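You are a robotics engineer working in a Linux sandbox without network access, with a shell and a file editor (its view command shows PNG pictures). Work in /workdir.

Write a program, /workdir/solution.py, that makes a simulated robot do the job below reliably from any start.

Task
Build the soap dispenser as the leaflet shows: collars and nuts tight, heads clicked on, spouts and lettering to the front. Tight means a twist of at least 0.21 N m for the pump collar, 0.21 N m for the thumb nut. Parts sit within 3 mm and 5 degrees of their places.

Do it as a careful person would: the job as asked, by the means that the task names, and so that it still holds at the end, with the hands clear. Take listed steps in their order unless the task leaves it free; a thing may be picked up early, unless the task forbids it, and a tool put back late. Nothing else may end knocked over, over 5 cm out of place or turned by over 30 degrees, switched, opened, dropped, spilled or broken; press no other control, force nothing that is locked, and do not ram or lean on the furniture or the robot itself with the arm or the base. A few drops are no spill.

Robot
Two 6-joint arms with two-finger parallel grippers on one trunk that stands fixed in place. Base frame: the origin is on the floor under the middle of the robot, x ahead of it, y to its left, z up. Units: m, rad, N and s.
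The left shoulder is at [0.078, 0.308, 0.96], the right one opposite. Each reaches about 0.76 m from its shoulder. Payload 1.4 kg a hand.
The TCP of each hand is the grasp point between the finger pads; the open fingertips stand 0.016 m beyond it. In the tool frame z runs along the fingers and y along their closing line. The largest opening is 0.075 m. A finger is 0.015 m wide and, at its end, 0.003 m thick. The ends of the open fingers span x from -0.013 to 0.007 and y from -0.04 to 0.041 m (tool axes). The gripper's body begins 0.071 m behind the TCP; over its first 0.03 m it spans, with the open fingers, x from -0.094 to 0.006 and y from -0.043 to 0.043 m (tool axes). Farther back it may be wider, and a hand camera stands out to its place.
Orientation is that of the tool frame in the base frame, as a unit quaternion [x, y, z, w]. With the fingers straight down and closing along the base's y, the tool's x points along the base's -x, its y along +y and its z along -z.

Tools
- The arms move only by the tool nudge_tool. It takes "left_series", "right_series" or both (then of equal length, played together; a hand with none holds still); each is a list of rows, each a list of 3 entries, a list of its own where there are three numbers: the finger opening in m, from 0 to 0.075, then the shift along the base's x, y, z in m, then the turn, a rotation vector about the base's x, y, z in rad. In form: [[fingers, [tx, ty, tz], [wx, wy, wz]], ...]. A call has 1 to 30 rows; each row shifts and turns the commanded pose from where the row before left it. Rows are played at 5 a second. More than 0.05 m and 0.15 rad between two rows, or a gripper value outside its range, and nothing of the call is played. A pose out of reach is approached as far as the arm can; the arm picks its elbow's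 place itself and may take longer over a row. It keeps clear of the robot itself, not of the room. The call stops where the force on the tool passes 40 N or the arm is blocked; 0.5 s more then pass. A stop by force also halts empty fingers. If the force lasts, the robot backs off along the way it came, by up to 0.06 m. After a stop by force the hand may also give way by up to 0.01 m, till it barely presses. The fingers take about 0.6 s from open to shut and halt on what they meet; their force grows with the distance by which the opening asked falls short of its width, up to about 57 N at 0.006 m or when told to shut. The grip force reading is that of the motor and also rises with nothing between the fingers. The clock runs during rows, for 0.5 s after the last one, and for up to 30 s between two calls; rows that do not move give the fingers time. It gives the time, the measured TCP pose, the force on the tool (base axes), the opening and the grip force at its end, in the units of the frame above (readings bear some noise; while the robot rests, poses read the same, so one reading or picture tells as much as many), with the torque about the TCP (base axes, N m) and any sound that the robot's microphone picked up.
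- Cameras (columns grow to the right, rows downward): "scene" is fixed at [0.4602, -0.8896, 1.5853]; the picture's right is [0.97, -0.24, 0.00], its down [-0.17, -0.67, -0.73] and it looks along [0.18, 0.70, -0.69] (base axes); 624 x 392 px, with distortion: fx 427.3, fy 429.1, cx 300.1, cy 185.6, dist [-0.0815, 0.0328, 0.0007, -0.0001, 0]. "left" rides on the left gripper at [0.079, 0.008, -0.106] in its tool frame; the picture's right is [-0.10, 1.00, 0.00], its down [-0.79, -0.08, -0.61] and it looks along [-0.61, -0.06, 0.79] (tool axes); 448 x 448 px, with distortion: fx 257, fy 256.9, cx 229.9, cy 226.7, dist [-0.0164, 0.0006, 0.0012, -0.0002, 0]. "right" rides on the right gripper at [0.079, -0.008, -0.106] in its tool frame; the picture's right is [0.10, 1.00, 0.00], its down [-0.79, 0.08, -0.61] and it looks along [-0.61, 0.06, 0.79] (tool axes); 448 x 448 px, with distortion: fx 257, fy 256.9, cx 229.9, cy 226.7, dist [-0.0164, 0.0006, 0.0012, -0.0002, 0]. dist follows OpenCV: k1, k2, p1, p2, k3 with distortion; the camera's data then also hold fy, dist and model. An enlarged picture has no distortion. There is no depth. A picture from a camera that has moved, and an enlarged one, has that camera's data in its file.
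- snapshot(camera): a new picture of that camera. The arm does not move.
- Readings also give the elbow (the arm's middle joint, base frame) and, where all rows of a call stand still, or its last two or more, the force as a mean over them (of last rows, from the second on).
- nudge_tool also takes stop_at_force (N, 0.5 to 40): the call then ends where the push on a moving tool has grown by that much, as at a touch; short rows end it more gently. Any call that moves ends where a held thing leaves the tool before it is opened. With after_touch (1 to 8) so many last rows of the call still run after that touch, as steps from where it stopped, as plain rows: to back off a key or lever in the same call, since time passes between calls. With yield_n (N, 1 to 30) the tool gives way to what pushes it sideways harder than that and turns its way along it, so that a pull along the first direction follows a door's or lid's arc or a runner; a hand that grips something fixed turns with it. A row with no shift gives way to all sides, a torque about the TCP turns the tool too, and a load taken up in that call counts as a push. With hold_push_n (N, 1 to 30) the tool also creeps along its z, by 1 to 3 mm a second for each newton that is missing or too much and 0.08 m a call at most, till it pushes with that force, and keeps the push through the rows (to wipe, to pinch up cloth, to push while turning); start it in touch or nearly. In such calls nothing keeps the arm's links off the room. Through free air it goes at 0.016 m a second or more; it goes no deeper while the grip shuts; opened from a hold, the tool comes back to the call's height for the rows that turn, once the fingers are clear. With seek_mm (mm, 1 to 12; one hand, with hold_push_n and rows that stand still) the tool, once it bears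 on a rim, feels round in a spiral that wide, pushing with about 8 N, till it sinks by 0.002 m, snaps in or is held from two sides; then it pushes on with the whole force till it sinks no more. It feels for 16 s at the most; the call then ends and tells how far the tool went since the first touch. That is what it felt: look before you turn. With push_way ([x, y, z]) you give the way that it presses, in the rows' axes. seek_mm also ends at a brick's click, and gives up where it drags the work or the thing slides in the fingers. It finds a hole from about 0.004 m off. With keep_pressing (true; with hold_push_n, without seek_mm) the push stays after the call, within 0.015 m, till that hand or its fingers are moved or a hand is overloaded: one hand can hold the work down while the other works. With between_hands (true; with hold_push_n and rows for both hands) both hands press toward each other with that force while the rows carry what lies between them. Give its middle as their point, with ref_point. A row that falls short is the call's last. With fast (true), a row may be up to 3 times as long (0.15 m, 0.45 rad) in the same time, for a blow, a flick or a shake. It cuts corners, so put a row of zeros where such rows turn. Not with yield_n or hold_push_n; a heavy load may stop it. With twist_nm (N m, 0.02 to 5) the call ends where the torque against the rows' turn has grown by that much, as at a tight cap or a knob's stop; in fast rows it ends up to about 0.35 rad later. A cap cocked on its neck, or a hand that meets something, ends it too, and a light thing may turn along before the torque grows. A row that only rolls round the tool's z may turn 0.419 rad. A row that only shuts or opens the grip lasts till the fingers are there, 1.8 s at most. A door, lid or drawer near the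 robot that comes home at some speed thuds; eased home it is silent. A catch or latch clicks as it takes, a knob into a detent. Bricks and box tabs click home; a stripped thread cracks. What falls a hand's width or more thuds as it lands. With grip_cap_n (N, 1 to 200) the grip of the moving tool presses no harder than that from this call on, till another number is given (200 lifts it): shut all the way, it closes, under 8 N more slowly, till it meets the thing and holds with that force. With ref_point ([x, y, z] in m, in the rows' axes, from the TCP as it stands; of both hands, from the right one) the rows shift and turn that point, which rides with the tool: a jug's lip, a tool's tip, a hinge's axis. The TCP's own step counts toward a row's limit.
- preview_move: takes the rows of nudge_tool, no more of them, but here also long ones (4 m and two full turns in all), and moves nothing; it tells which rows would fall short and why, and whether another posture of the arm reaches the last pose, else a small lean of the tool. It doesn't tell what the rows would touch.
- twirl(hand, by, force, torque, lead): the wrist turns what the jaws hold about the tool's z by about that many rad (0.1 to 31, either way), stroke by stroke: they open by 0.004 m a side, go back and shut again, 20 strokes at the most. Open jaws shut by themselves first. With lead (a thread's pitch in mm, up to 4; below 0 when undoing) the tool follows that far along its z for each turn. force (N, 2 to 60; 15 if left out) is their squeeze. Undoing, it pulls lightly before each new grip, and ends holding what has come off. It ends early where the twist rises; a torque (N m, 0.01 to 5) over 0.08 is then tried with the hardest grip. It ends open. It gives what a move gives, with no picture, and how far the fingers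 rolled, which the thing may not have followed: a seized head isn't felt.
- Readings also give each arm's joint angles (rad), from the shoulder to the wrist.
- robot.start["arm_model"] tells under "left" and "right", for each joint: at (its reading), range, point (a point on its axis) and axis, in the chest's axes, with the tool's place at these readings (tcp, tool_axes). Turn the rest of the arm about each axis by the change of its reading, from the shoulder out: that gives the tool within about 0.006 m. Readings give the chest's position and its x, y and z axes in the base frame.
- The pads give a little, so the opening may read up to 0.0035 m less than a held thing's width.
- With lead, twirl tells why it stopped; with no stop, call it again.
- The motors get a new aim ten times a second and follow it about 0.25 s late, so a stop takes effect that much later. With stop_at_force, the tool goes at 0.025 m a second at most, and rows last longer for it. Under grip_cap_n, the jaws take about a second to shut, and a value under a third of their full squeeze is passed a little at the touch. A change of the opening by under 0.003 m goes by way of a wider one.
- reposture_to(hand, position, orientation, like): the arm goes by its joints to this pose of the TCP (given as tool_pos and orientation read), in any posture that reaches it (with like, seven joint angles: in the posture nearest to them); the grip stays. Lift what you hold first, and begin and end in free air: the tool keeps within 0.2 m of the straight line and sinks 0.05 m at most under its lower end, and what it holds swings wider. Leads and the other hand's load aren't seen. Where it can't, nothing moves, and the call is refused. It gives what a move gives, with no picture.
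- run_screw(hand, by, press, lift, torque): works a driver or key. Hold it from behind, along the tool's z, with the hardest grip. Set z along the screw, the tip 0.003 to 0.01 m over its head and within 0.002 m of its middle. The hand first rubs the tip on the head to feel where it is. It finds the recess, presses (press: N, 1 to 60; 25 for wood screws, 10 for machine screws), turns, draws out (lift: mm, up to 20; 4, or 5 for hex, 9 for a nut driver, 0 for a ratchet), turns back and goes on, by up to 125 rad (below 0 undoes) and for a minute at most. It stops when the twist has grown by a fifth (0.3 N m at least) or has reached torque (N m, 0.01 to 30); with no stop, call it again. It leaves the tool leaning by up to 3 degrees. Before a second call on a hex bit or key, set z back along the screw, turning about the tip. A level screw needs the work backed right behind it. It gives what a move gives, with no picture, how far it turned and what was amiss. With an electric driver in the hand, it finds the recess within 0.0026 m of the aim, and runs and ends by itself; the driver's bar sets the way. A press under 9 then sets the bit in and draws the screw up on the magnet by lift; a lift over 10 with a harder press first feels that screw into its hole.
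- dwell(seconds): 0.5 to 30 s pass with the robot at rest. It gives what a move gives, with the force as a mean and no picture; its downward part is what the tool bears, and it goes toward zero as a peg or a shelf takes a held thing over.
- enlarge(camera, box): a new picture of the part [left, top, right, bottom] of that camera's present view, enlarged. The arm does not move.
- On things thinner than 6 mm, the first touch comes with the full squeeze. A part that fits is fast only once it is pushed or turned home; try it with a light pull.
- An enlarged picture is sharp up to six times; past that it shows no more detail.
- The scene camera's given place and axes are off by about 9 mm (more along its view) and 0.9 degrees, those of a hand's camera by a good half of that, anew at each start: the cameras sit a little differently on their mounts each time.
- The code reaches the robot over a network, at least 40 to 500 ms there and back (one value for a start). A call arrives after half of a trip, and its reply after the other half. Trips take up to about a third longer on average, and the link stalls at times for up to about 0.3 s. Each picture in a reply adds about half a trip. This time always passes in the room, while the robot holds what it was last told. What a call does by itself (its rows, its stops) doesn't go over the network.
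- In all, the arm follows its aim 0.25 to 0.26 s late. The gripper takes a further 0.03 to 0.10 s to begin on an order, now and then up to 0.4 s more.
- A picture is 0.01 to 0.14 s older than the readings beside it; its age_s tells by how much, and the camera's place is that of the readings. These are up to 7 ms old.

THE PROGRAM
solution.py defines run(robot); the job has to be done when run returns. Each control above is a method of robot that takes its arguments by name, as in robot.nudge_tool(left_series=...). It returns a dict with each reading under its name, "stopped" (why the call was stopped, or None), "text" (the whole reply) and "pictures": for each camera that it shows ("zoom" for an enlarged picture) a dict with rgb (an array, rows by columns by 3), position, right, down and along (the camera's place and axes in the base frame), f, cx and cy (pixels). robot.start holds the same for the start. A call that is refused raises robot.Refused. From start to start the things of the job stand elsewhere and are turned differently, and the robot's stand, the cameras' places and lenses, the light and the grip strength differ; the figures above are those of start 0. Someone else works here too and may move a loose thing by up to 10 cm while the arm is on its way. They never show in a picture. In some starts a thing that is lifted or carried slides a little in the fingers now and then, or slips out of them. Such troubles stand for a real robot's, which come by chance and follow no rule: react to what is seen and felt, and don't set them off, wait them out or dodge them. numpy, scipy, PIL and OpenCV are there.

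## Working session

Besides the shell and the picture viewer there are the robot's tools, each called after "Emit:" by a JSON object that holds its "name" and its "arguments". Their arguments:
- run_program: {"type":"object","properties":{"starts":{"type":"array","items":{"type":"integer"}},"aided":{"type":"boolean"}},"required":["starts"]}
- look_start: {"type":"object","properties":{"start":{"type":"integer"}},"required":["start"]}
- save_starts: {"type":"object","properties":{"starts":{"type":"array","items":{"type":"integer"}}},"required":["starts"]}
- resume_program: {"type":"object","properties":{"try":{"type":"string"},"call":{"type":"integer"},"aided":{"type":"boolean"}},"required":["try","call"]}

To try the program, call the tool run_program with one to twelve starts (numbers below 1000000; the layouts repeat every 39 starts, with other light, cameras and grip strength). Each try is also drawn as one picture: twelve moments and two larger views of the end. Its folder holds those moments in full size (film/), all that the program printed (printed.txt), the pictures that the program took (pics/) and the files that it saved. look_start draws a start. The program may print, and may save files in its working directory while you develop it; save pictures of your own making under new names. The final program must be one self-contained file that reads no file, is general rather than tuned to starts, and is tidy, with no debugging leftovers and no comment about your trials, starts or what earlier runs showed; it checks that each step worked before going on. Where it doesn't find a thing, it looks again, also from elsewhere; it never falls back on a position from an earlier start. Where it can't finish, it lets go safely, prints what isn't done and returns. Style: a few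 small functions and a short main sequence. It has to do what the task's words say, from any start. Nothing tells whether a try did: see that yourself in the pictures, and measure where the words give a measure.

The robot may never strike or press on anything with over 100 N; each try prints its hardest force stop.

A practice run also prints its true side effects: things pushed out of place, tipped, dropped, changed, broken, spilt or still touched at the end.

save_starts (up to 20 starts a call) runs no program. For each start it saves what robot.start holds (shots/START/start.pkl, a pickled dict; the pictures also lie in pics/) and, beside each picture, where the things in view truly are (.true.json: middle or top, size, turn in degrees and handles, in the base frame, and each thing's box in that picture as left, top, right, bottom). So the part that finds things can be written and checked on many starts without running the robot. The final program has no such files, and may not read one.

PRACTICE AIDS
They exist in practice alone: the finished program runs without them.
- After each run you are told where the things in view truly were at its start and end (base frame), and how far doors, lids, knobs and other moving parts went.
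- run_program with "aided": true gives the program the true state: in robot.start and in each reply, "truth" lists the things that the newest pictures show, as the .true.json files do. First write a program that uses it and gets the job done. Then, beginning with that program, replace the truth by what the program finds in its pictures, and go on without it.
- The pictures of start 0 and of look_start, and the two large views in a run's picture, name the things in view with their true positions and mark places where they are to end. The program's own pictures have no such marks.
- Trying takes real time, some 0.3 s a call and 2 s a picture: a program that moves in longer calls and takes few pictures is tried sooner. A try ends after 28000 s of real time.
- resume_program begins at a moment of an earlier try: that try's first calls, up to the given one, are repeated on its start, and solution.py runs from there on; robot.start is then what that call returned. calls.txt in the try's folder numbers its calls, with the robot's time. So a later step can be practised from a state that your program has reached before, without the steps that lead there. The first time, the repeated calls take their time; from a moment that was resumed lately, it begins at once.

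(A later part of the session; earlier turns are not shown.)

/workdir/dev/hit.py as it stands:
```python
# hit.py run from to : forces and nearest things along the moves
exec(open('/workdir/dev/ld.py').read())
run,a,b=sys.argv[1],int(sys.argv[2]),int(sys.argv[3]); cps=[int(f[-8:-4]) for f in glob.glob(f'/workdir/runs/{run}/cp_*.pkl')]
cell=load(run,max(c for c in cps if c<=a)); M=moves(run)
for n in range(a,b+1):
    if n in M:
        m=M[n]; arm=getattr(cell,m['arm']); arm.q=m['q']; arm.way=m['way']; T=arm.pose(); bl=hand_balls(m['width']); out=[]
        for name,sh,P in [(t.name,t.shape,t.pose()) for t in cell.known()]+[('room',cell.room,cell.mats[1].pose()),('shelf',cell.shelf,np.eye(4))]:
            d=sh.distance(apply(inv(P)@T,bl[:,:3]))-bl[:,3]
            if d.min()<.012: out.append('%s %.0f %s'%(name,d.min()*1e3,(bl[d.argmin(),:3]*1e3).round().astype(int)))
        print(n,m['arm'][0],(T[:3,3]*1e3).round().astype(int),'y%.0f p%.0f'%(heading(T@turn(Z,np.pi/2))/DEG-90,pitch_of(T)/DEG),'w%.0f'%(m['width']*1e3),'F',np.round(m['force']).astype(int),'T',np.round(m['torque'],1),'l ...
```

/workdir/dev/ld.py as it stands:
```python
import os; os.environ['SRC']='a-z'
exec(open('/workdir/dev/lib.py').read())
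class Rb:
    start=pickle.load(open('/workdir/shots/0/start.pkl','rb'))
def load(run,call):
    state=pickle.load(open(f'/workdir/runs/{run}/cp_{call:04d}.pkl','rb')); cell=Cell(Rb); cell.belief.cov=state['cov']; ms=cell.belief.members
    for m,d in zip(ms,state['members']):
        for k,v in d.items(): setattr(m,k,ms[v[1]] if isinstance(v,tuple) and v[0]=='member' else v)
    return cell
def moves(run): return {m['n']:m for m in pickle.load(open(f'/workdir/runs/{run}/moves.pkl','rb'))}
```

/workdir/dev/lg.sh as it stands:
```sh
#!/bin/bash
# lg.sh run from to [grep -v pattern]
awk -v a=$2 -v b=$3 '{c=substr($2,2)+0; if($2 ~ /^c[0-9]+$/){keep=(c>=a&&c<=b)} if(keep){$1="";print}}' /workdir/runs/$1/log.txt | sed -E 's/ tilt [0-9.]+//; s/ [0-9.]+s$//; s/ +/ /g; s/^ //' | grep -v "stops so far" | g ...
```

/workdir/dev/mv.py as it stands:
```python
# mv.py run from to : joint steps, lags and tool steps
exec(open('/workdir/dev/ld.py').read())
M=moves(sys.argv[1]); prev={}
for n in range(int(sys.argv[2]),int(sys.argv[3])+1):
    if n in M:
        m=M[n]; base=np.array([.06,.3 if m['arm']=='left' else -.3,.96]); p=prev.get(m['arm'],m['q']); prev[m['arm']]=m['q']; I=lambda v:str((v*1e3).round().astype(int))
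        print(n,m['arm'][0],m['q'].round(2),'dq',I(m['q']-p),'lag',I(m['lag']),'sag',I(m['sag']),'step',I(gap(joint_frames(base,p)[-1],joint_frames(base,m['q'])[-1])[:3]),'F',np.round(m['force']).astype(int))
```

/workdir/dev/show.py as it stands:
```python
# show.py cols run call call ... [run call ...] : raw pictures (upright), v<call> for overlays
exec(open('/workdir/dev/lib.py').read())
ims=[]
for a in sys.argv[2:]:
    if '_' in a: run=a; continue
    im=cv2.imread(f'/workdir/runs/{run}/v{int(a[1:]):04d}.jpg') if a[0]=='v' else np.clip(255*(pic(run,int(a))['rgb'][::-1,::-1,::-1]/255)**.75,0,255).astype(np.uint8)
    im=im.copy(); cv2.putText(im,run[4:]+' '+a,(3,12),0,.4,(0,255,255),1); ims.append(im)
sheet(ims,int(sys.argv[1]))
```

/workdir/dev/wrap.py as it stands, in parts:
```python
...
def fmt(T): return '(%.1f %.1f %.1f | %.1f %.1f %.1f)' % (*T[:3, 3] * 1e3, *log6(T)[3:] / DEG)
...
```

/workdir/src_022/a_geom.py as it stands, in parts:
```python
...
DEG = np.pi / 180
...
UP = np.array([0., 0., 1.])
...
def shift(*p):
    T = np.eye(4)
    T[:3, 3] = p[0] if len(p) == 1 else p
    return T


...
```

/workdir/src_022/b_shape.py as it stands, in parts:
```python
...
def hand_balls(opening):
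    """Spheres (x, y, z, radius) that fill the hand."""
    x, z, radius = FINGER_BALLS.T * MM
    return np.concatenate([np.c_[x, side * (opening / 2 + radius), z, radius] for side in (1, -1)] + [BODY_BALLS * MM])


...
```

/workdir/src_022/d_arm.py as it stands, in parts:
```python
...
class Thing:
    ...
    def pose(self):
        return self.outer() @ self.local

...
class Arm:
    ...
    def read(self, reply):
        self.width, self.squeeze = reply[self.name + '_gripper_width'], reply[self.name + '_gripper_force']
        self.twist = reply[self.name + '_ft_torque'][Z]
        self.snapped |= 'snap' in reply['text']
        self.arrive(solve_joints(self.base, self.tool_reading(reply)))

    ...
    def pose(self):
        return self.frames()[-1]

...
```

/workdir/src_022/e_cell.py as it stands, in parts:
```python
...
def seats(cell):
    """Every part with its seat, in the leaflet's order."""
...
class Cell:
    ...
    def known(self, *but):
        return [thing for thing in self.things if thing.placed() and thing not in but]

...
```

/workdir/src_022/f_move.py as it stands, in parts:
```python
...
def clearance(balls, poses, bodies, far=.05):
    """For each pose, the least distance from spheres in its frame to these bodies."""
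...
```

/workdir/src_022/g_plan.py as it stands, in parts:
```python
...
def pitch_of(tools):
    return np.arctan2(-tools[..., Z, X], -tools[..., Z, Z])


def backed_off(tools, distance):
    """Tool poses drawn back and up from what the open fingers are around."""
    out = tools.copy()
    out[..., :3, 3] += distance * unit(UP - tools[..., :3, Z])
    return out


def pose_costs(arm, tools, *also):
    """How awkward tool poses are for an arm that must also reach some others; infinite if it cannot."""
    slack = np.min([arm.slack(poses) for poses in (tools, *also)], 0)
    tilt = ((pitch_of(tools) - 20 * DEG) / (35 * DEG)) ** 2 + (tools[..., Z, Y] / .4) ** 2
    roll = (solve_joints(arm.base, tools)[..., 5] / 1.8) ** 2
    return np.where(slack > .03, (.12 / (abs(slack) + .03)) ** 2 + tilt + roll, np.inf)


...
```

```bash
cd /workdir; for d in runs/022_*; do grep -H ' sink ' $d/log.txt | sed -E 's/[()]//g' | awk '{d=$5; z=-$12; if (z>d+4) print $0}' | cut -c6-170; done; dev/lg.sh 022_start46 270 400 '^c[0-9]+ (fit|grip|>)' 190
```

```text
022_start41/log.txt: 329.3 c156   sink 10.6 4 True 11 moved -1.23 1.16 -16.61 | 0.69 0.58 0.04 F [-5.3, 7.6, 0.5] T [-0.01, 0.03, 0.02]
022_start41/log.txt: 556.9 c310   sink 10.7 4 True 5 moved 0.03 0.41 -17.83 | 0.94 0.92 -0.11 F [-7.4, 6.6, -0.9] T [-0.07, 0.0, 0.04]
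022_start41/log.txt: 639.0 c363   sink 9.1 4 True 5 moved 0.67 0.64 -13.42 | 0.91 0.73 -0.10 F [-6.8, 5.6, -1.1] T [-0.04, 0.01, -0.02]
022_start42/log.txt: 760.6 c420   sink 8.6 4 True 2 moved 2.58 -0.98 -17.46 | 0.59 0.74 0.05 F [-2.4, 1.3, 2.0] T [0.01, 0.01, 0.03]
022_start42/log.txt: 920.3 c521   sink 2.5 4 True 1 moved 0.70 0.01 -7.14 | 0.06 0.02 0.07 F [-0.8, 2.2, 1.7] T [0.0, 0.02, 0.05]
022_start49/log.txt: 640.4 c416   sink 11.3 4 True 11 moved -1.59 -0.26 -22.42 | 1.20 1.68 -0.20 F [0.0, 0.3, 1.3] T [-0.24, -0.1, 0.0]
c273 sink 6.1 2 False 5 moved (2.04 2.19 -1.16 | -0.45 0.50 0.01) F [-8.4, 4.7, 6.7] T [0.07, -0.12, 0.16]
c275 SEAT orange refill True (0.2 -2.5 -0.6 | -0.5 1.1 -0.1) sd [0.2 0.5 0.2] true [422. -52. 817.] yaw -96
c275 let_go left
c280 SEAT orange refill True (-0.1 0.1 -0.8 | -0.3 -0.0 -1.5) sd [0.3 0.5 0.3] true [420. -52. 817.] yaw -96
c280 CHECKPOINT orange refill
c280 plan purple refill left w48 z88 yaw -23 pitch 60 slack 0.44 -> yaw -7 pitch 60 slack 0.82 final
c280 pick left purple refill
c290 trim 6 (-2.08 -2.82 -2.18 | 0.11 -0.24 0.58) -> (3.67 -0.97 9.65 | 0.68 -3.21 0.97)
c290 TROUBLE in pick the fingers do not get around the purple refill
c290 FAILED purple refill : the fingers do not get around the purple refill
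c290 recover
c290 withdraw left
c295 withdraw right
c297 plan purple refill left w48 z62 yaw -23 pitch 60 slack 0.51 -> yaw -7 pitch 60 slack 0.81 final
c297 pick left purple refill
c303 trim 2 (-0.65 -2.71 -0.84 | -0.19 -0.27 -0.49) -> (0.65 -0.97 -1.42 | 0.41 -0.42 0.55)
c306 enter left
c308 post_observer left
c311 SEAT purple refill True (-1.7 -3.4 38.0 | -0.2 -0.5 -0.1) sd [0.5 0.3 0.4] true [425. 13. 843.] yaw -97
c314 SEAT purple refill True (1.9 0.7 31.7 | -0.1 -0.2 0.0) sd [0.4 0.2 0.2] true [429. 17. 837.] yaw -97
c320 trim 6 (0.70 -3.64 -6.69 | -0.87 -0.70 -0.00) -> (0.72 -1.99 -6.31 | -1.16 -0.26 0.41)
c321 SEAT purple refill True (1.9 -0.4 31.1 | 0.3 -0.7 -0.1) sd [0.4 0.2 0.2] true [428. 15. 837.] yaw -97
c327 trim 6 (0.72 -2.44 -6.09 | -1.22 -0.18 0.12) -> (-0.02 0.96 2.49 | 0.69 -0.61 0.26)
c328 SEAT purple refill True (1.2 0.0 22.0 | -0.9 0.3 0.2) sd [0.4 0.2 0.2] true [429. 17. 828.] yaw -97
c335 trim 6 (1.18 -3.13 -5.02 | -0.71 -0.95 0.31) -> (-0.77 -3.23 -2.09 | 0.02 -1.01 -0.11)
c337 SEAT purple refill True (1.7 -0.4 27.9 | -0.7 0.5 -0.2) sd [0.3 0.2 0.2] true [429. 16. 834.] yaw -97
c343 trim 6 (0.09 -1.43 -2.85 | 0.02 -1.15 0.24) -> (-0.18 -1.34 -1.64 | 0.16 -1.19 0.42)
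c344 SEAT purple refill True (1.7 -0.4 27.0 | -0.7 0.5 -0.2) sd [0.3 0.2 0.2] true [429. 16. 833.] yaw -97
c345 trim 1 (-0.15 -1.22 -1.95 | 0.09 -1.11 0.25) -> (-0.02 -0.77 -1.70 | 0.20 -1.12 0.23)
c346 SEAT purple refill True (1.8 -0.4 27.0 | -0.7 0.5 -0.1) sd [0.3 0.2 0.2] true [429. 16. 833.] yaw -97
c347 trim 1 (-0.20 -1.23 -1.97 | 0.07 -1.07 0.14) -> (-0.09 -0.72 -1.65 | 0.15 -1.06 0.15)
c364 sink 10.7 4 True 17 moved (-0.17 -0.07 -11.06 | 0.35 0.72 -0.07) F [-3.6, 0.5, 4.6] T [0.06, 0.01, 0.19]
c364 push_home
c370 sink 15.1 2 False 5 moved (0.13 0.21 -0.17 | -0.06 -0.00 0.10) F [-2.4, 1.6, 6.5] T [-0.05, 0.18, 0.03]
c372 SEAT purple refill True (1.9 -0.5 11.6 | -0.3 -0.6 0.2) sd [0.6 0.2 0.3] true [428. 15. 817.] yaw -97
c380 sink 16.3 5 False 7 moved (-0.50 -0.06 -0.51 | 0.11 0.09 0.06) F [-3.7, 1.8, 8.7] T [-0.02, 0.19, 0.07]
c382 SEAT purple refill True (1.8 -0.5 11.5 | -0.4 -0.7 0.4) sd [0.6 0.2 0.8] true [428. 16. 817.] yaw -97
c393 sink 16.8 8 False 10 moved (-1.12 0.07 -1.76 | 0.18 0.35 -0.04) F [-4.4, 1.5, 11.0] T [-0.05, 0.2, 0.1]
c395 SEAT purple refill True (2.0 -0.6 11.5 | -0.5 -0.7 0.4) sd [0.6 0.2 1.1] true [429. 15. 817.] yaw -97
c395 TROUBLE in push_home the purple refill sticks 12 mm above its seat
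c395 FAILED purple refill : the purple refill sticks 12 mm above its seat
c395 recover
c395 withdraw left
c399 withdraw right
```

```bash
cd /workdir; python3 dev/hit.py 022_start46 281 290; python3 dev/mv.py 022_start46 314 327;  python3 dev/hit.py 022_start46 314 322; python3 dev/show.py 4 022_start46 v284 v311 v313 v314 v371 v372 v394 v395
```

```text
281 l [715 239 904] y-22 p60 w74 F [2 0 2] T [ 0.1  0.1 -0.1] lag [  3  23  27 -26   8  10] 
283 l [742 221 842] y-23 p59 w74 F [-11   2   1] T [ 0.  -0.1 -0.1] lag [-9 21  2  2 10 10] purple refill 12 [-17 -39  -3]; room 8 [-82 -47 -60]
285 l [740 220 842] y-24 p59 w74 F [-5 -1 -1] T [0. 0. 0.] lag [ -1  -5   2 -13   1  -1] purple refill 12 [ 5 39 14]; room 8 [-82 -47 -60]
286 l [742 220 844] y-24 p59 w74 F [ 0  1 -1] T [0.1 0.  0. ] lag [ 0 -4 -2  1 -4 -2] room 8 [-82 -47 -60]
287 l [741 220 840] y-24 p59 w74 F [-8  1 -1] T [ 0. -0.  0.] lag [ -1 -10   2  -5  -3   0] room 9 [-82 -47 -60]
288 l [743 220 845] y-24 p59 w74 F [-6 -1  0] T [ 0.  -0.1  0. ] lag [  0 -10  15 -10  -2   0] room 8 [-82 -47 -60]
289 l [743 218 844] y-24 p59 w74 F [-5  0  0] T [0. 0. 0.] lag [  2 -14  24 -17  -4  -2] purple refill 12 [ 5 39 14]; room 6 [-82 -47 -60]
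290 l [737 219 831] y-24 p57 w74 F [-6 -1  0] T [ 0.  0. -0.] lag [  1 -23   9 -26  -2   0] purple refill 10 [ 5 39 14]; room 7 [-82 -47 -60]
315 l [-0.83  0.41  0.56 -1.84  0.59  0.42] dq [0 0 0 0 0 0] lag [  3   4   5 -16  -9  -1] sag [  2 -11   5  -7  -1  -3] step [0 0 0] F [-5  1  4]
316 l [-0.83  0.41  0.56 -1.84  0.59  0.42] dq [-1  0 -1  3  2 -1] lag [  4   4   6 -19 -10  -1] sag [  2 -11   5  -7  -1  -3] step [0 0 0] F [-4  0  4]
317 l [-0.83  0.41  0.57 -1.85  0.59  0.42] dq [-1  0  4 -8 -2 -5] lag [  3   4   1 -10  -5   2] sag [  2 -11   5  -7  -1  -3] step [0 0 0] F [-4  2  4]
318 l [-0.83  0.41  0.56 -1.84  0.59  0.42] dq [-1  1 -3  3  3  2] lag [  3   2   7 -17  -5   8] sag [  2 -11   5  -7  -1  -3] step [0 0 0] F [-4  1  4]
319 l [-0.83  0.41  0.57 -1.85  0.59  0.42] dq [-1  1  1 -3  2  2] lag [  3   2   3 -10  -4  10] sag [  2 -11   5  -7  -1  -3] step [0 0 0] F [-4  1  5]
320 l [-0.84  0.41  0.57 -1.85  0.59  0.42] dq [-2  1  0 -2  2 -4] lag [  4   2   5 -14  -9   2] sag [  2 -11   5  -7  -1  -3] step [0 0 0] F [-4  1  4]
322 l [-0.83  0.41  0.57 -1.85  0.59  0.42] dq [ 2 -1  0  1 -2  7] lag [  8  -1   2  -4 -13  12] sag [  2 -11   5  -7  -1  -3] step [0 0 0] F [-4  0  4]
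323 l [-0.83  0.41  0.57 -1.85  0.59  0.42] dq [0 0 0 0 0 0] lag [  5  -2   6 -14 -10   4] sag [  2 -11   5  -7  -1  -3] step [0 0 0] F [-4  0  3]
324 l [-0.83  0.41  0.57 -1.85  0.59  0.42] dq [0 0 0 0 0 0] lag [  5  -2   6 -14 -10   4] sag [  2 -11   5  -7  -1  -3] step [0 0 0] F [-4  0  3]
325 l [-0.83  0.41  0.57 -1.85  0.59  0.42] dq [ 1 -1  2 -2 -2  0] lag [  4  -1   4 -12  -8   4] sag [  2 -11   5  -7  -1  -3] step [0 0 0] F [-4  0  3]
326 l [-0.83  0.41  0.57 -1.84  0.59  0.43] dq [ 1  1 -1  3 -2  1] lag [  4  -3   7 -17  -7   3] sag [  2 -11   5  -7  -1  -3] step [ 0  0 -1] F [-1 -1  1]
327 l [-0.82  0.43  0.57 -1.86  0.57  0.43] dq [  8  17   5 -14 -21   8] lag [ -3 -20   1  -1  13  -4] sag [  2 -11   5  -7  -1  -3] step [ 0  0 -8] F [ 1  0 -3]
315 l [418  10 856] y-7 p57 w47 F [-5  1  4] T [0.2 0.3 0.2] lag [  3   4   5 -16  -9  -1] 
316 l [417  10 857] y-7 p57 w47 F [-4  0  4] T [0.1 0.2 0.2] lag [  4   4   6 -19 -10  -1] 
317 l [417   9 856] y-7 p57 w47 F [-4  2  4] T [0.1 0.2 0.1] lag [  3   4   1 -10  -5   2] 
318 l [417   9 856] y-7 p57 w47 F [-4  1  4] T [0.1 0.2 0. ] lag [  3   2   7 -17  -5   8] 
319 l [417   9 856] y-7 p57 w47 F [-4  1  5] T [0.1 0.2 0.1] lag [  3   2   3 -10  -4  10] 
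320 l [417   9 856] y-7 p57 w47 F [-4  1  4] T [0.  0.3 0.1] lag [  4   2   5 -14  -9   2] 
322 l [417   9 856] y-7 p57 w47 F [-4  0  4] T [0.1 0.2 0.1] lag [  8  -1   2  -4 -13  12] 
```

View /workdir/dev/v.png

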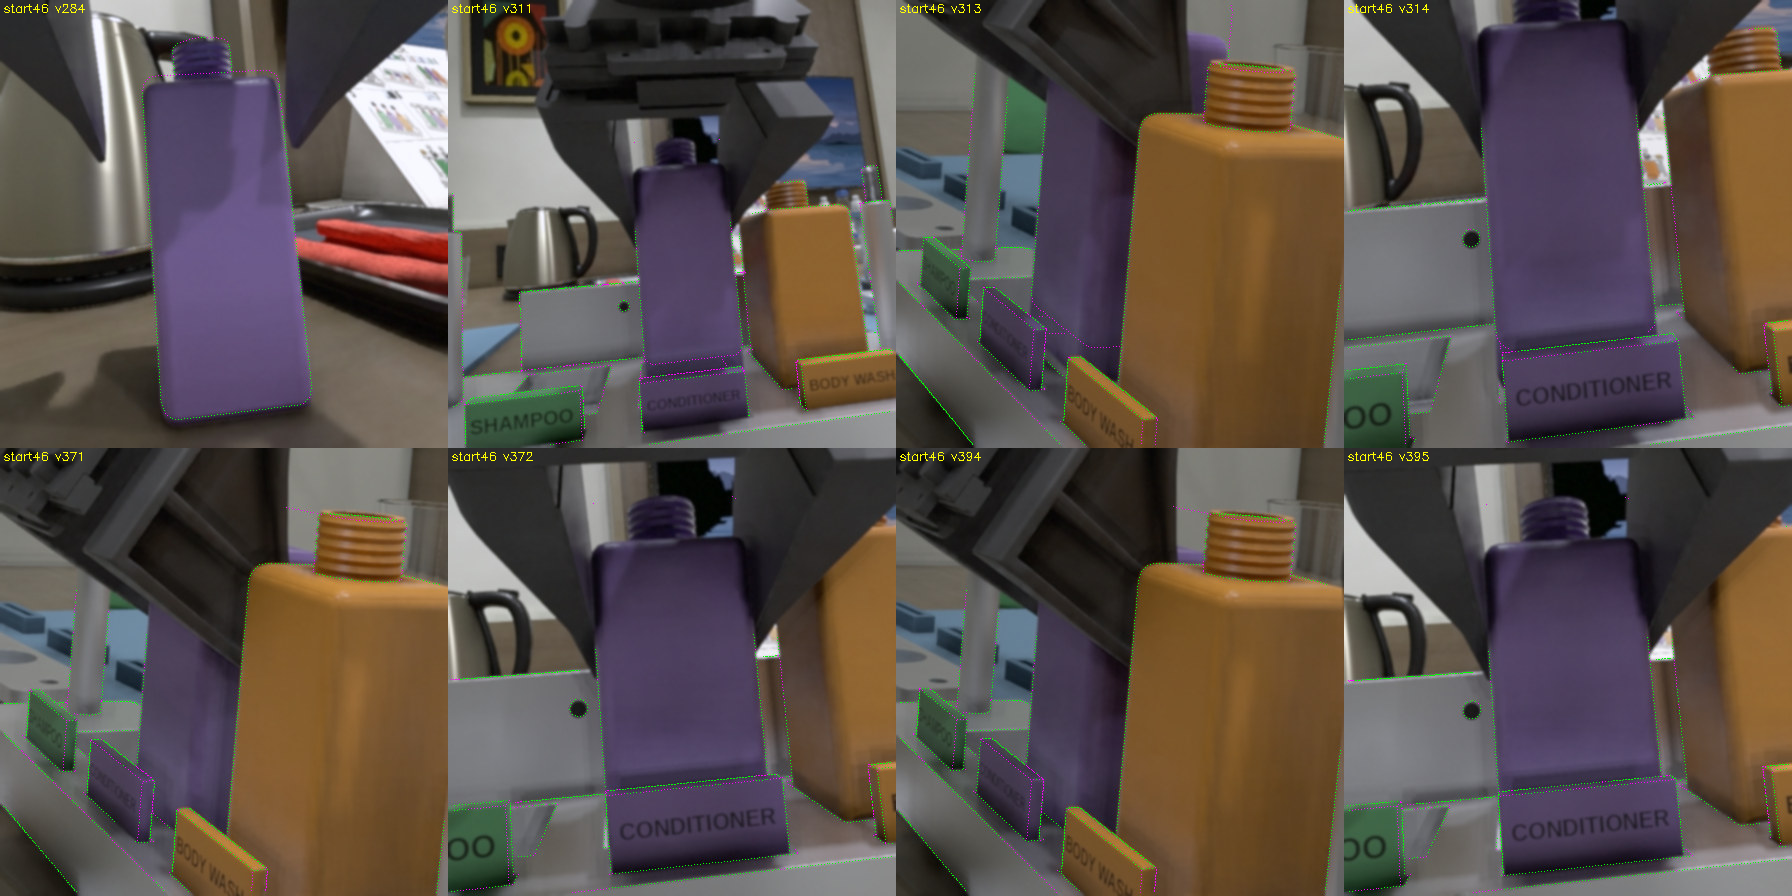

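```bash
cd /workdir; dev/lg.sh 022_start46 297 322 'plate|orange|>' 170; dev/lg.sh 022_start46 365 420 'plate|orange|>' 170;  python3 dev/show.py 4 022_start46 v299 v301 v306 v308
```

```text
c297 pick left purple refill
c299 fit l purple refill OK sc 0.52 tint 1.00 n 241 sur 1.7 moved (-0.66 0.67 -1.99 | 0.03 0.27 0.20) truth [ 0.6 -13.3 -0.2]
c301 fit l purple refill OK sc 0.43 tint 1.00 n 206 sur 2.6 moved (-0.18 -0.87 1.54 | -0.09 -0.03 -0.14) truth [ -0.4 -13.6 -0. ]
c306 fit l purple refill OK sc 0.40 tint 0.97 n 136 sur 1.8 moved (1.54 -0.41 -1.26 | -0.27 -2.23 0.18) truth [ -1.1 -11.3 6.4]
c306 enter left
c308 fit l purple refill OK sc 0.32 tint 0.97 n 135 sur 1.1 moved (1.34 -0.05 -0.30 | -0.09 -0.95 -0.04) truth [-2.8 -6.8 15.3]
c308 post_observer left
c310 fit r bracket OK sc 0.35 tint 0.91 n 571 sur 3.1 moved (-0.67 1.85 0.69 | 0.10 0.06 -0.12) truth [-5.8 -8.4 1.2]
c310 fit r purple refill OK sc 0.19 tint 1.00 n 48 sur 1.1 moved (-1.62 1.07 -1.05 | 0.22 0.35 0.07) truth [-3.6 -6.7 14.2]
c311 fit l bracket OK sc 0.30 tint 0.91 n 531 sur 3.9 moved (0.36 1.60 0.46 | 0.01 -0.00 0.40) truth [-5.5 -7.8 1.2]
c311 fit l purple refill OK sc 0.24 tint 0.97 n 91 sur 0.7 moved (0.12 -0.02 -0.44 | -0.06 -0.03 0.11) truth [-4.7 -7.3 13.2]
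c311 SEAT purple refill True (-1.7 -3.4 38.0 | -0.2 -0.5 -0.1) sd [0.5 0.3 0.4] true [425. 13. 843.] yaw -97
c313 fit r bracket OK sc 0.39 tint 0.95 n 397 sur 2.6 moved (-0.17 -0.14 0.09 | -0.03 0.10 -0.07) truth [-5.4 -8. 1.3]
c313 fit r purple refill OK sc 0.20 tint 1.00 n 87 sur 0.8 moved (0.23 -0.15 0.11 | -0.03 0.15 -0.30) truth [-4.9 -8.4 12.8]
c314 fit l bracket OK sc 0.39 tint 1.00 n 369 sur 3.6 moved (-0.42 -0.56 0.10 | -0.05 0.04 -0.07) truth [-5.4 -7.7 1.3]
c314 fit l purple refill OK sc 0.30 tint 1.00 n 145 sur 3.4 moved (0.24 0.10 -0.35 | 0.06 -0.19 0.20) truth [-4.4 -7.8 12.9]
c314 SEAT purple refill True (1.9 0.7 31.7 | -0.1 -0.2 0.0) sd [0.4 0.2 0.2] true [429. 17. 837.] yaw -97
c321 fit l bracket OK sc 0.40 tint 1.00 n 344 sur 2.9 moved (0.42 -0.44 0.49 | -0.03 -0.01 -0.03) truth [-5.3 -8. 1.3]
c321 fit l purple refill OK sc 0.42 tint 1.00 n 106 sur 1.6 moved (0.15 0.03 -0.03 | -0.00 -0.11 0.10) truth [-3.9 -7.5 12.3]
c321 SEAT purple refill True (1.9 -0.4 31.1 | 0.3 -0.7 -0.1) sd [0.4 0.2 0.2] true [428. 15. 837.] yaw -97
c370 sink 15.1 2 False 5 moved (0.13 0.21 -0.17 | -0.06 -0.00 0.10) F [-2.4, 1.6, 6.5] T [-0.05, 0.18, 0.03]
c371 fit r bracket OK sc 0.37 tint 1.00 n 319 sur 1.4 moved (0.12 -1.06 -0.02 | -0.02 0.05 -0.08) truth [-4.5 -8.3 1.4]
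c371 fit r purple refill OK sc 0.33 tint 1.00 n 41 sur 0.7 moved (0.10 -0.32 0.25 | -0.04 0.51 -0.04) truth [-3.6 -7.5 11.5]
c372 fit l bracket OK sc 0.42 tint 1.00 n 380 sur 2.9 moved (-0.69 0.17 -0.69 | 0.05 0.18 -0.02) truth [-4.5 -8.4 1.4]
c372 fit l purple refill OK sc 0.31 tint 0.97 n 92 sur 1.0 moved (0.35 0.01 0.47 | -0.01 -0.29 0.09) truth [-2.8 -7.4 12.9]
c372 SEAT purple refill True (1.9 -0.5 11.6 | -0.3 -0.6 0.2) sd [0.6 0.2 0.3] true [428. 15. 817.] yaw -97
c380 sink 16.3 5 False 7 moved (-0.50 -0.06 -0.51 | 0.11 0.09 0.06) F [-3.7, 1.8, 8.7] T [-0.02, 0.19, 0.07]
c381 fit r bracket OK sc 0.37 tint 1.00 n 342 sur 0.8 moved (-0.03 -0.20 0.15 | -0.01 0.03 -0.09) truth [-4.2 -8.6 1.4]
c381 fit r purple refill OK sc 0.33 tint 1.00 n 42 sur 0.1 moved (-0.22 -0.03 0.03 | 0.00 0.37 -0.01) truth [-3.6 -9. 12.1]
c382 fit l bracket OK sc 0.42 tint 1.00 n 380 sur 2.7 moved (-0.66 -0.18 -0.34 | 0.03 0.14 -0.04) truth [-4.4 -8.8 1.4]
c382 fit l purple refill OK sc 0.38 tint 0.97 n 70 sur 0.7 moved (0.26 -0.01 0.00 | -0.01 -0.24 0.05) truth [-2.9 -8.6 12.8]
c382 SEAT purple refill True (1.8 -0.5 11.5 | -0.4 -0.7 0.4) sd [0.6 0.2 0.8] true [428. 16. 817.] yaw -97
c393 sink 16.8 8 False 10 moved (-1.12 0.07 -1.76 | 0.18 0.35 -0.04) F [-4.4, 1.5, 11.0] T [-0.05, 0.2, 0.1]
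c394 fit r bracket OK sc 0.40 tint 1.00 n 339 sur 1.5 moved (-0.03 -0.15 0.16 | -0.03 0.04 -0.10) truth [-4.1 -8.9 1.4]
c394 fit r purple refill OK sc 0.33 tint 1.00 n 41 sur 0.3 moved (0.20 -0.12 0.09 | -0.01 0.24 -0.02) truth [-3.2 -8.1 11.4]
c395 fit l bracket OK sc 0.41 tint 1.00 n 369 sur 4.0 moved (-1.04 -0.37 -0.76 | 0.03 0.19 -0.08) truth [-4.3 -9.2 1.3]
c395 fit l purple refill OK sc 0.38 tint 0.97 n 70 sur 0.6 moved (0.23 -0.02 0.01 | -0.01 -0.23 0.05) truth [-3.7 -8.1 12.7]
c395 SEAT purple refill True (2.0 -0.6 11.5 | -0.5 -0.7 0.4) sd [0.6 0.2 1.1] true [429. 15. 817.] yaw -97
c395 TROUBLE in push_home the purple refill sticks 12 mm above its seat
c395 FAILED purple refill : the purple refill sticks 12 mm above its seat
c395 recover
c395 withdraw left
c399 withdraw right
c401 enter left
c403 fit l purple refill BAD sc 0.25 tint 0.97 n 139 sur 0.2 moved (0.00 0.00 0.00 | 0.00 0.00 0.00) truth [-2.3 -7.2 13.9]
c404 fit l purple refill OK sc 0.31 tint 0.96 n 166 sur 3.6 moved (0.72 0.05 -10.61 | 0.09 -1.13 -0.31) truth [-3.1 -7.2 4.1]
c404 post_observer left
c406 fit r bracket OK sc 0.37 tint 1.00 n 582 sur 4.0 moved (-0.89 0.65 -0.20 | -0.08 -0.16 0.16) truth [-4.4 -8.7 1.3]
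c406 fit r purple refill OK sc 0.25 tint 0.83 n 42 sur 1.7 moved (-1.50 0.77 -0.71 | 0.25 0.88 -0.02) truth [-3.5 -6.6 3.4]
c407 fit l bracket OK sc 0.33 tint 0.98 n 517 sur 3.4 moved (0.46 1.60 0.51 | 0.08 -0.13 0.35) truth [-4.6 -8.4 1.4]
c407 fit l purple refill OK sc 0.24 tint 0.93 n 105 sur 0.4 moved (0.11 -0.05 0.05 | -0.00 -0.06 -0.07) truth [-3.7 -8.2 2.4]
c407 SEAT purple refill True (-2.2 -0.2 28.1 | 0.2 -0.1 -0.9) sd [0.5 0.3 0.3] true [425. 16. 844.] yaw -98
c409 fit r bracket OK sc 0.38 tint 1.00 n 387 sur 1.0 moved (-0.20 0.05 0.08 | -0.03 0.03 -0.01) truth [-4.7 -8.4 1.4]
c409 fit r purple refill OK sc 0.40 tint 0.92 n 81 sur 4.9 moved (-0.36 -0.18 -0.83 | 0.01 0.37 -0.51) truth [-4.5 -6.7 0.9]
c410 fit l bracket OK sc 0.41 tint 1.00 n 370 sur 1.3 moved (-0.18 0.43 -0.26 | 0.02 0.07 0.02) truth [-4.5 -7.8 1.4]
c410 fit l purple refill OK sc 0.43 tint 1.00 n 124 sur 1.8 moved (0.12 0.01 -0.01 | -0.01 -0.06 0.09) truth [-3.6 -7.1 2. ]
c410 SEAT purple refill True (-1.8 -0.6 28.7 | 0.2 0.6 -0.7) sd [0.3 0.2 0.2] true [426. 15. 845.] yaw -97
c414 fit l bracket OK sc 0.40 tint 1.00 n 351 sur 4.2 moved (0.76 0.05 0.66 | -0.00 -0.06 -0.00) truth [-4.4 -7.7 1.4]
c414 fit l purple refill OK sc 0.37 tint 1.00 n 124 sur 2.0 moved (0.13 0.01 0.02 | -0.02 -0.06 0.07) truth [-4.2 -7.1 2.2]
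c414 SEAT purple refill True (1.1 -0.4 23.9 | 0.3 0.2 -0.2) sd [0.4 0.2 0.2] true [429. 15. 840.] yaw -97
c414 trim 0 (-0.35 -0.39 1.15 | -0.60 -0.43 0.20)
```

View /workdir/dev/v.png

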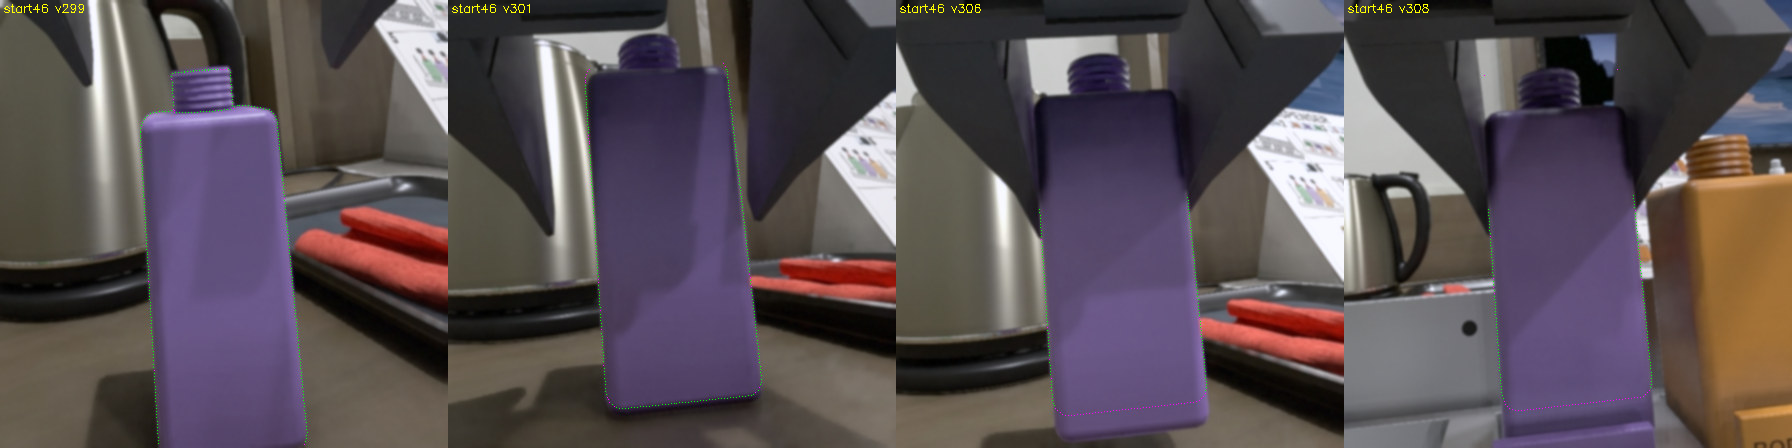

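```bash
cd /workdir; dev/lg.sh 022_start43 86 150 'fit|stops' 210; python3 dev/mv.py 022_start43 104 119; dev/lg.sh 022_start54 86 150 'fit|stops|grip [0-9]' 210 | tail -32
```

```text
c88 trim 0 (0.32 -0.47 -0.59 | 0.03 -0.08 0.10)
c89 grip 0.0 -> 47.1 60N
c91 set_down left
c99 sink 20.0 2 False 5 moved (-0.11 0.20 -0.62 | -0.07 0.10 0.11) F [-2.6, -1.9, 5.7] T [-0.05, 0.13, -0.01]
c99 let_go left
c101 grip 69.1 -> 69.1 0N
c103 DRAG [124. -90. 160.]
c103 drag
c108 trim 1 (2.34 -1.36 0.88 | -0.30 -0.16 -0.07) -> (-0.45 0.56 -0.50 | 0.41 0.53 -0.22)
c109 grip 0.0 -> 14.0 18N
c112 > left hand out of reach, approached as far as the arm can: row 2 (row 2: the arm would meet the robot's body; short by 0.008 m and 0.017 rad)
c112 TROUBLE in drag the left arm was stopped: out of reach
c112 FAILED make_room : the left arm was stopped: out of reach
c112 recover
c112 withdraw left
c114 grip 26.0 -> 26.6 2N
c114 withdraw right
c116 grip 75.0 -> 75.0 0N
c116 make_room
c116 DRAG [124. -90. 140.]
c116 drag
c119 TROUBLE in drag lost sight of the bracket
c119 FAILED make_room : lost sight of the bracket
c119 recover
c119 withdraw left
c121 grip 52.4 -> 52.4 0N
c121 withdraw right
c123 grip 75.0 -> 75.0 0N
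c125 discover l bracket sc 0.46 tint 0.95 n 633 sur 5.0 (325.4 11.7 752.7 | -0.9 0.8 129.9) truth [ 5.1 -14.3 0. ]
c125 make_room
c125 DRAG [-124. -90. 140.]
c125 drag
c128 STOPPED stopped in row 7 (left hand): the force on the tool passed its limit at 40 N (the readings are from after the stop); the commanded pose is now the measured one
c128 > stopped in row 7 (left hand): the force on the tool passed its limit at 40 N (the readings are from after the stop); the commanded pose is now the measured one
c128 TROUBLE in drag the left arm was stopped: stopped in row 7 (left hand): the force on the tool passed its limit at 40 N (the readings are from after the stop); the commanded pose is now the measured one
c128 recover
c128 withdraw left
c130 grip 52.4 -> 52.2 0N
c131 withdraw right
c133 grip 75.0 -> 75.0 0N
c133 make_room
c133 DRAG [-124. -90. 140.]
c133 drag
c143 trim 6 (1.78 -2.95 -4.52 | -1.13 -0.76 -0.49) -> (2.74 -3.46 0.83 | -2.51 -0.68 -0.62)
c143 TROUBLE in drag the fingers do not get around the bracket
c143 FAILED make_room : the fingers do not get around the bracket
c143 recover
c143 withdraw left
c145 grip 52.3 -> 52.3 0N
c147 withdraw right
c149 grip 75.0 -> 75.0 0N
c149 make_room
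c149 DRAG [-124. -90. 140.]
c149 drag
104 l [-0.87  0.7  -0.34 -0.75 -0.11 -0.27] dq [0 0 0 0 0 0] lag [ -4  35 -39  -3 -14 -18] sag [-3 -2  1 -5 -2  2] step [0 0 0] F [-5  6 -2]
106 l [-0.88  0.84 -0.3  -0.93 -0.11 -0.26] dq [ -11  148   39 -185    0   14] lag [-6 36 -3 -9 14 11] sag [-1  0 -5  1 -1  0] step [  7 -17 -73] F [2 0 2]
108 l [-0.88  0.84 -0.3  -0.95 -0.1  -0.26] dq [  1  -1   1 -16   3   0] lag [ -2   4 -13  11   2  -1] sag [-1  0 -5  1 -1  0] step [ 3 -2  1] F [-2  3 -1]
109 l [-0.88  0.84 -0.3  -0.95 -0.1  -0.26] dq [ 0  0 -1  1  0  0] lag [ -2   4 -12  11   2   0] sag [-1  0 -5  1 -1  0] step [0 0 0] F [-1  1  0]
110 l [-1.13  0.44  0.37 -1.24  0.03 -0.03] dq [-253 -401  670 -286  135  227] lag [-38 -14  24  26 -42  43] sag [-1  0 -5  1 -1  0] step [-146   37    3] F [ 9 -3 -1]
111 l [-1.13  0.44  0.37 -1.24  0.03 -0.03] dq [-1  3 -1 -1 -1 -2] lag [-41  35  27  28 -92  48] sag [-1  0 -5  1 -1  0] step [ 0  0 -1] F [8 1 5]
113 l [-1.13  0.44  0.37 -1.24  0.03 -0.03] dq [ 0  0 -1  1  0  0] lag [-1 -1 -5  1 -1  0] sag [-1  0 -5  1 -1  0] step [0 0 0] F [7 2 3]
114 l [-1.14  0.44  0.37 -1.23  0.02 -0.02] dq [-10  -1   1   8 -13   9] lag [ 9  0 -7 -7 12 -9] sag [-1  0 -5  1 -1  0] step [-7 -1 -1] F [5 0 3]
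115 r [-0.2  -0.22  0.08 -0.12  0.07  0.21] dq [0 0 0 0 0 0] lag [ 4  1 11 -9  2 -5] sag [ 0 -5 -1  1  3  1] step [0 0 0] F [ 1 -1  4]
116 r [-0.2  -0.22  0.08 -0.12  0.08  0.22] dq [-1  0  0  0  3  3] lag [ 6  2 10 -9  0 -8] sag [ 0 -5 -1  1  3  1] step [0 0 0] F [ 1 -2  3]
117 l [-0.9   0.65 -0.22 -0.77 -0.04  0.1 ] dq [ 236  209 -588  458  -61  120] lag [  16   66 -149   24  106   -4] sag [-1  0 -5  1 -1  0] step [108 -10  56] F [-4  6 -1]
c105 trim 1 (1.86 -0.57 0.33 | -0.19 -0.16 -0.15) -> (-0.08 -0.36 -0.83 | -0.12 0.36 -0.06)
c107 let_go right
c112 DRAGGED [408.4 35.4 -3. ] wanted [406.1 32.9 -3.9]
c112 CHECKPOINT make_room
c112 FAILED orange plate : no grip brings the orange plate to its place
c112 recover
c112 withdraw left
c114 withdraw right
c116 FAILED orange plate : no grip brings the orange plate to its place
c116 recover
c116 withdraw left
c118 withdraw right
c120 FAILED orange plate : no grip brings the orange plate to its place
c120 recover
c120 withdraw left
c122 withdraw right
c124 FAILED orange plate : no grip brings the orange plate to its place
c124 recover
c124 withdraw left
c126 withdraw right
c128 FAILED orange plate : no grip brings the orange plate to its place
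c128 recover
c128 withdraw left
c130 withdraw right
c132 FAILED orange plate : no grip brings the orange plate to its place
c132 recover
c132 withdraw left
c134 withdraw right
c136 FAILED orange plate : no grip brings the orange plate to its place
c136 withdraw left
c139 withdraw right
c142 CHECKPOINT end
```

```bash
cd /workdir; python3 dev/hit.py 022_start43 109 131; python3 - <<'E'
exec(open('/workdir/dev/ld.py').read())
cell=load('022_start54',112)
for t in cell.known(): print(t.name,fmt(t.pose()))
t=cell.plates[2]
for g in t.shape.grips:
    T=(t.pose()@g.tool)[None]; S=(cell.seats[t].pose()@g.tool)[None]
    print(g.width,'pitch %.0f'%(pitch_of(T)[0]/DEG),[pose_costs(a,T,shift(.022*UP)@T,backed_off(T,.06)).round(1) for a in cell.arms],[pose_costs(a,S).round(1) for a in cell.arms],{o.name:round(1e3*c,1) for o in cell.known(t) if (c:=clearance(hand_balls(g.width+.012),T,[(o.shape,o.pose())])[0])<.01})
cell=load('022_start43',86) if 0 else None
E
ls runs/022_start43/cp* | head -3; cp runs/022_start43/film/$(ls runs/022_start43/film | sed -n 2p) dev/v.png; ls runs/022_start43/film; python3 dev/show.py 4 022_start43 107 118 119 125
```

```text
109 l [ 383 -108  824] y-71 p26 w14 F [-1  1  0] T [-0.   0.1 -0. ] lag [ -2   4 -12  11   2   0] bracket -1 [5 9 6]
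110 l [235 -71 827] y-71 p26 w14 F [ 9 -3 -1] T [ 0.1  0.3 -0.2] lag [-38 -14  24  26 -42  43] 
111 l [235 -71 827] y-71 p26 w14 F [8 1 5] T [ 0.   0.3 -0.2] lag [-41  35  27  28 -92  48] 
113 l [235 -71 827] y-71 p26 w14 F [7 2 3] T [ 0.   0.2 -0.2] lag [-1 -1 -5  1 -1  0] 
114 l [228 -72 827] y-71 p25 w27 F [5 0 3] T [ 0. -0. -0.] lag [ 9  0 -7 -7 12 -9] 
115 r [ 271 -340 1074] y0 p16 w75 F [ 1 -1  4] T [-0.   0.1  0. ] lag [ 4  1 11 -9  2 -5] 
116 r [ 271 -340 1074] y0 p16 w75 F [ 1 -2  3] T [0.1 0.1 0. ] lag [ 6  2 10 -9  0 -8] 
117 l [335 -82 882] y-53 p20 w40 F [-4  6 -1] T [ 0.  -0.1 -0.1] lag [  16   66 -149   24  106   -4] 
120 l [307 -74 864] y-54 p16 w40 F [ 3 -3  1] T [ 0.1 -0.1 -0. ] lag [  8  12 -96   7  96  -5] 
121 l [307 -75 863] y-54 p16 w52 F [ 2 -2  0] T [ 0.  -0.1 -0. ] lag [  9  10 -93   6  99  -6] 
122 r [ 270 -340 1073] y0 p15 w75 F [ 0  1 -1] T [-0. -0. -0.] lag [ 0 -5 -4  1  4  3] 
123 r [ 270 -340 1073] y0 p15 w75 F [ 0  0 -2] T [0. 0. 0.] lag [ 0 -5 -4  1  4  3] 
124 l [ 193  159 1051] y-41 p19 w52 F [ 2 -2  3] T [-0.1 -0.  -0. ] lag [  5  68 -80 -45 136   1] 
126 l [352 106 879] y-14 p35 w40 F [0 0 3] T [ 0.   0.1 -0.1] lag [ -13  109 -141   17  166   16] 
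129 l [366  96 837] y-14 p33 w40 F [-2  2 -1] T [-0.  0. -0.] lag [ -4  24 -13 -19  15  -2] 
130 l [365  97 836] y-14 p33 w52 F [-3  3 -2] T [-0. -0. -0.] lag [ -3  24 -12 -31   9  -3] 
131 l [354 101 868] y-14 p31 w52 F [ 1  0 -4] T [-0.1 -0.  -0.1] lag [ -5  -1  -8 -35   9   7] 
left mat (357.0 369.9 758.2 | 0.2 0.2 -1.0)
right mat (538.6 -241.9 757.5 | -0.2 0.2 -1.1)
bracket (408.4 35.4 750.8 | 0.2 0.2 -3.0)
green plate (432.0 368.5 758.0 | 0.2 0.1 -1.0)
purple plate (430.3 278.3 757.7 | 0.3 -0.0 -0.9)
orange plate (433.9 458.3 758.3 | 0.3 -0.0 -1.0)
green refill (533.8 490.1 757.8 | 0.3 0.1 72.4)
purple refill (300.7 461.4 749.9 | 0.2 0.3 0.1)
orange refill (351.7 644.4 750.5 | 0.0 1.1 -38.6)
insert 1 (539.9 -180.2 760.8 | -0.4 0.4 -1.0)
insert 2 (538.5 -242.1 761.0 | -0.2 0.6 -1.0)
insert 3 (537.3 -304.0 761.2 | -0.2 0.4 -1.1)
collar 1 (470.4 -310.8 758.0 | -0.0 0.0 -0.1)
collar 2 (471.2 -240.7 758.0 | 0.0 0.0 -0.5)
collar 3 (472.3 -170.9 758.0 | -0.0 0.0 -0.1)
head 1 (413.6 -239.7 758.0 | -0.0 -0.0 1.9)
head 2 (412.6 -309.7 758.0 | 0.0 0.0 -4.7)
head 3 (414.7 -169.7 758.0 | 0.0 -0.0 0.5)
nut 1 (339.1 -203.1 758.0 | 0.0 0.0 -0.1)
nut 2 (334.1 -279.9 758.1 | -0.0 0.1 1.0)
lock bar (357.4 369.8 766.3 | 0.4 -0.8 -1.0)
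0.044 pitch 8 [array([0.2]), array([inf])] [array([0.3]), array([0.3])] {'left mat': np.float64(5.9), 'green refill': np.float64(-5.0), 'purple refill': np.float64(1.4)}
0.044 pitch 15 [array([0.1]), array([inf])] [array([0.2]), array([0.2])] {'left mat': np.float64(5.4), 'green refill': np.float64(5.1), 'purple refill': np.float64(-16.9)}
0.044 pitch 22 [array([0.1]), array([inf])] [array([0.2]), array([0.2])] {'left mat': np.float64(4.9), 'purple refill': np.float64(-28.8)}
0.044 pitch 30 [array([0.2]), array([inf])] [array([0.3]), array([0.3])] {'left mat': np.float64(4.5), 'purple refill': np.float64(-37.7)}
0.044 pitch 38 [array([0.3]), array([inf])] [array([0.5]), array([0.5])] {'left mat': np.float64(4.2), 'purple refill': np.float64(-33.6)}
0.044 pitch 46 [array([0.6]), array([inf])] [array([0.7]), array([0.7])] {'left mat': np.float64(4.1), 'purple refill': np.float64(-32.0)}
0.004 pitch 8 [array([0.5]), array([inf])] [array([inf]), array([0.3])] {'left mat': np.float64(5.8)}
0.004 pitch 15 [array([0.5]), array([inf])] [array([inf]), array([0.2])] {'left mat': np.float64(5.3)}
0.004 pitch 22 [array([0.5]), array([inf])] [array([inf]), array([0.2])] {'left mat': np.float64(4.8)}
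0.004 pitch 30 [array([0.6]), array([inf])] [array([inf]), array([0.3])] {'left mat': np.float64(4.4)}
0.004 pitch 38 [array([0.8]), array([inf])] [array([inf]), array([0.5])] {'left mat': np.float64(4.2)}
0.004 pitch 46 [array([1.1]), array([inf])] [array([inf]), array([0.8])] {'left mat': np.float64(-5.1), 'purple plate': np.float64(-5.0)}
0.004 pitch 8 [array([2.7]), array([inf])] [array([0.3]), array([inf])] {'left mat': np.float64(5.8)}
0.004 pitch 15 [array([inf]), array([inf])] [array([0.2]), array([inf])] {'left mat': np.float64(5.3)}
0.004 pitch 22 [array([inf]), array([inf])] [array([0.2]), array([inf])] {'left mat': np.float64(4.8)}
0.004 pitch 30 [array([inf]), array([inf])] [array([0.3]), array([inf])] {'left mat': np.float64(4.4)}
0.004 pitch 38 [array([inf]), array([inf])] [array([0.5]), array([inf])] {'left mat': np.float64(4.2)}
0.004 pitch 46 [array([inf]), array([inf])] [array([0.8]), array([inf])] {'left mat': np.float64(4.1)}
runs/022_start43/cp_0083.pkl
runs/022_start43/cp_0210.pkl
runs/022_start43/cp_0272.pkl
00_0s.png
01_76s.png
02_201s.png
03_322s.png
04_619s.png
05_947s.png
06_1294s.png
07_1769s.png
08_2422s.png
09_2827s.png
10_3304s.png
11_3760s.png
```

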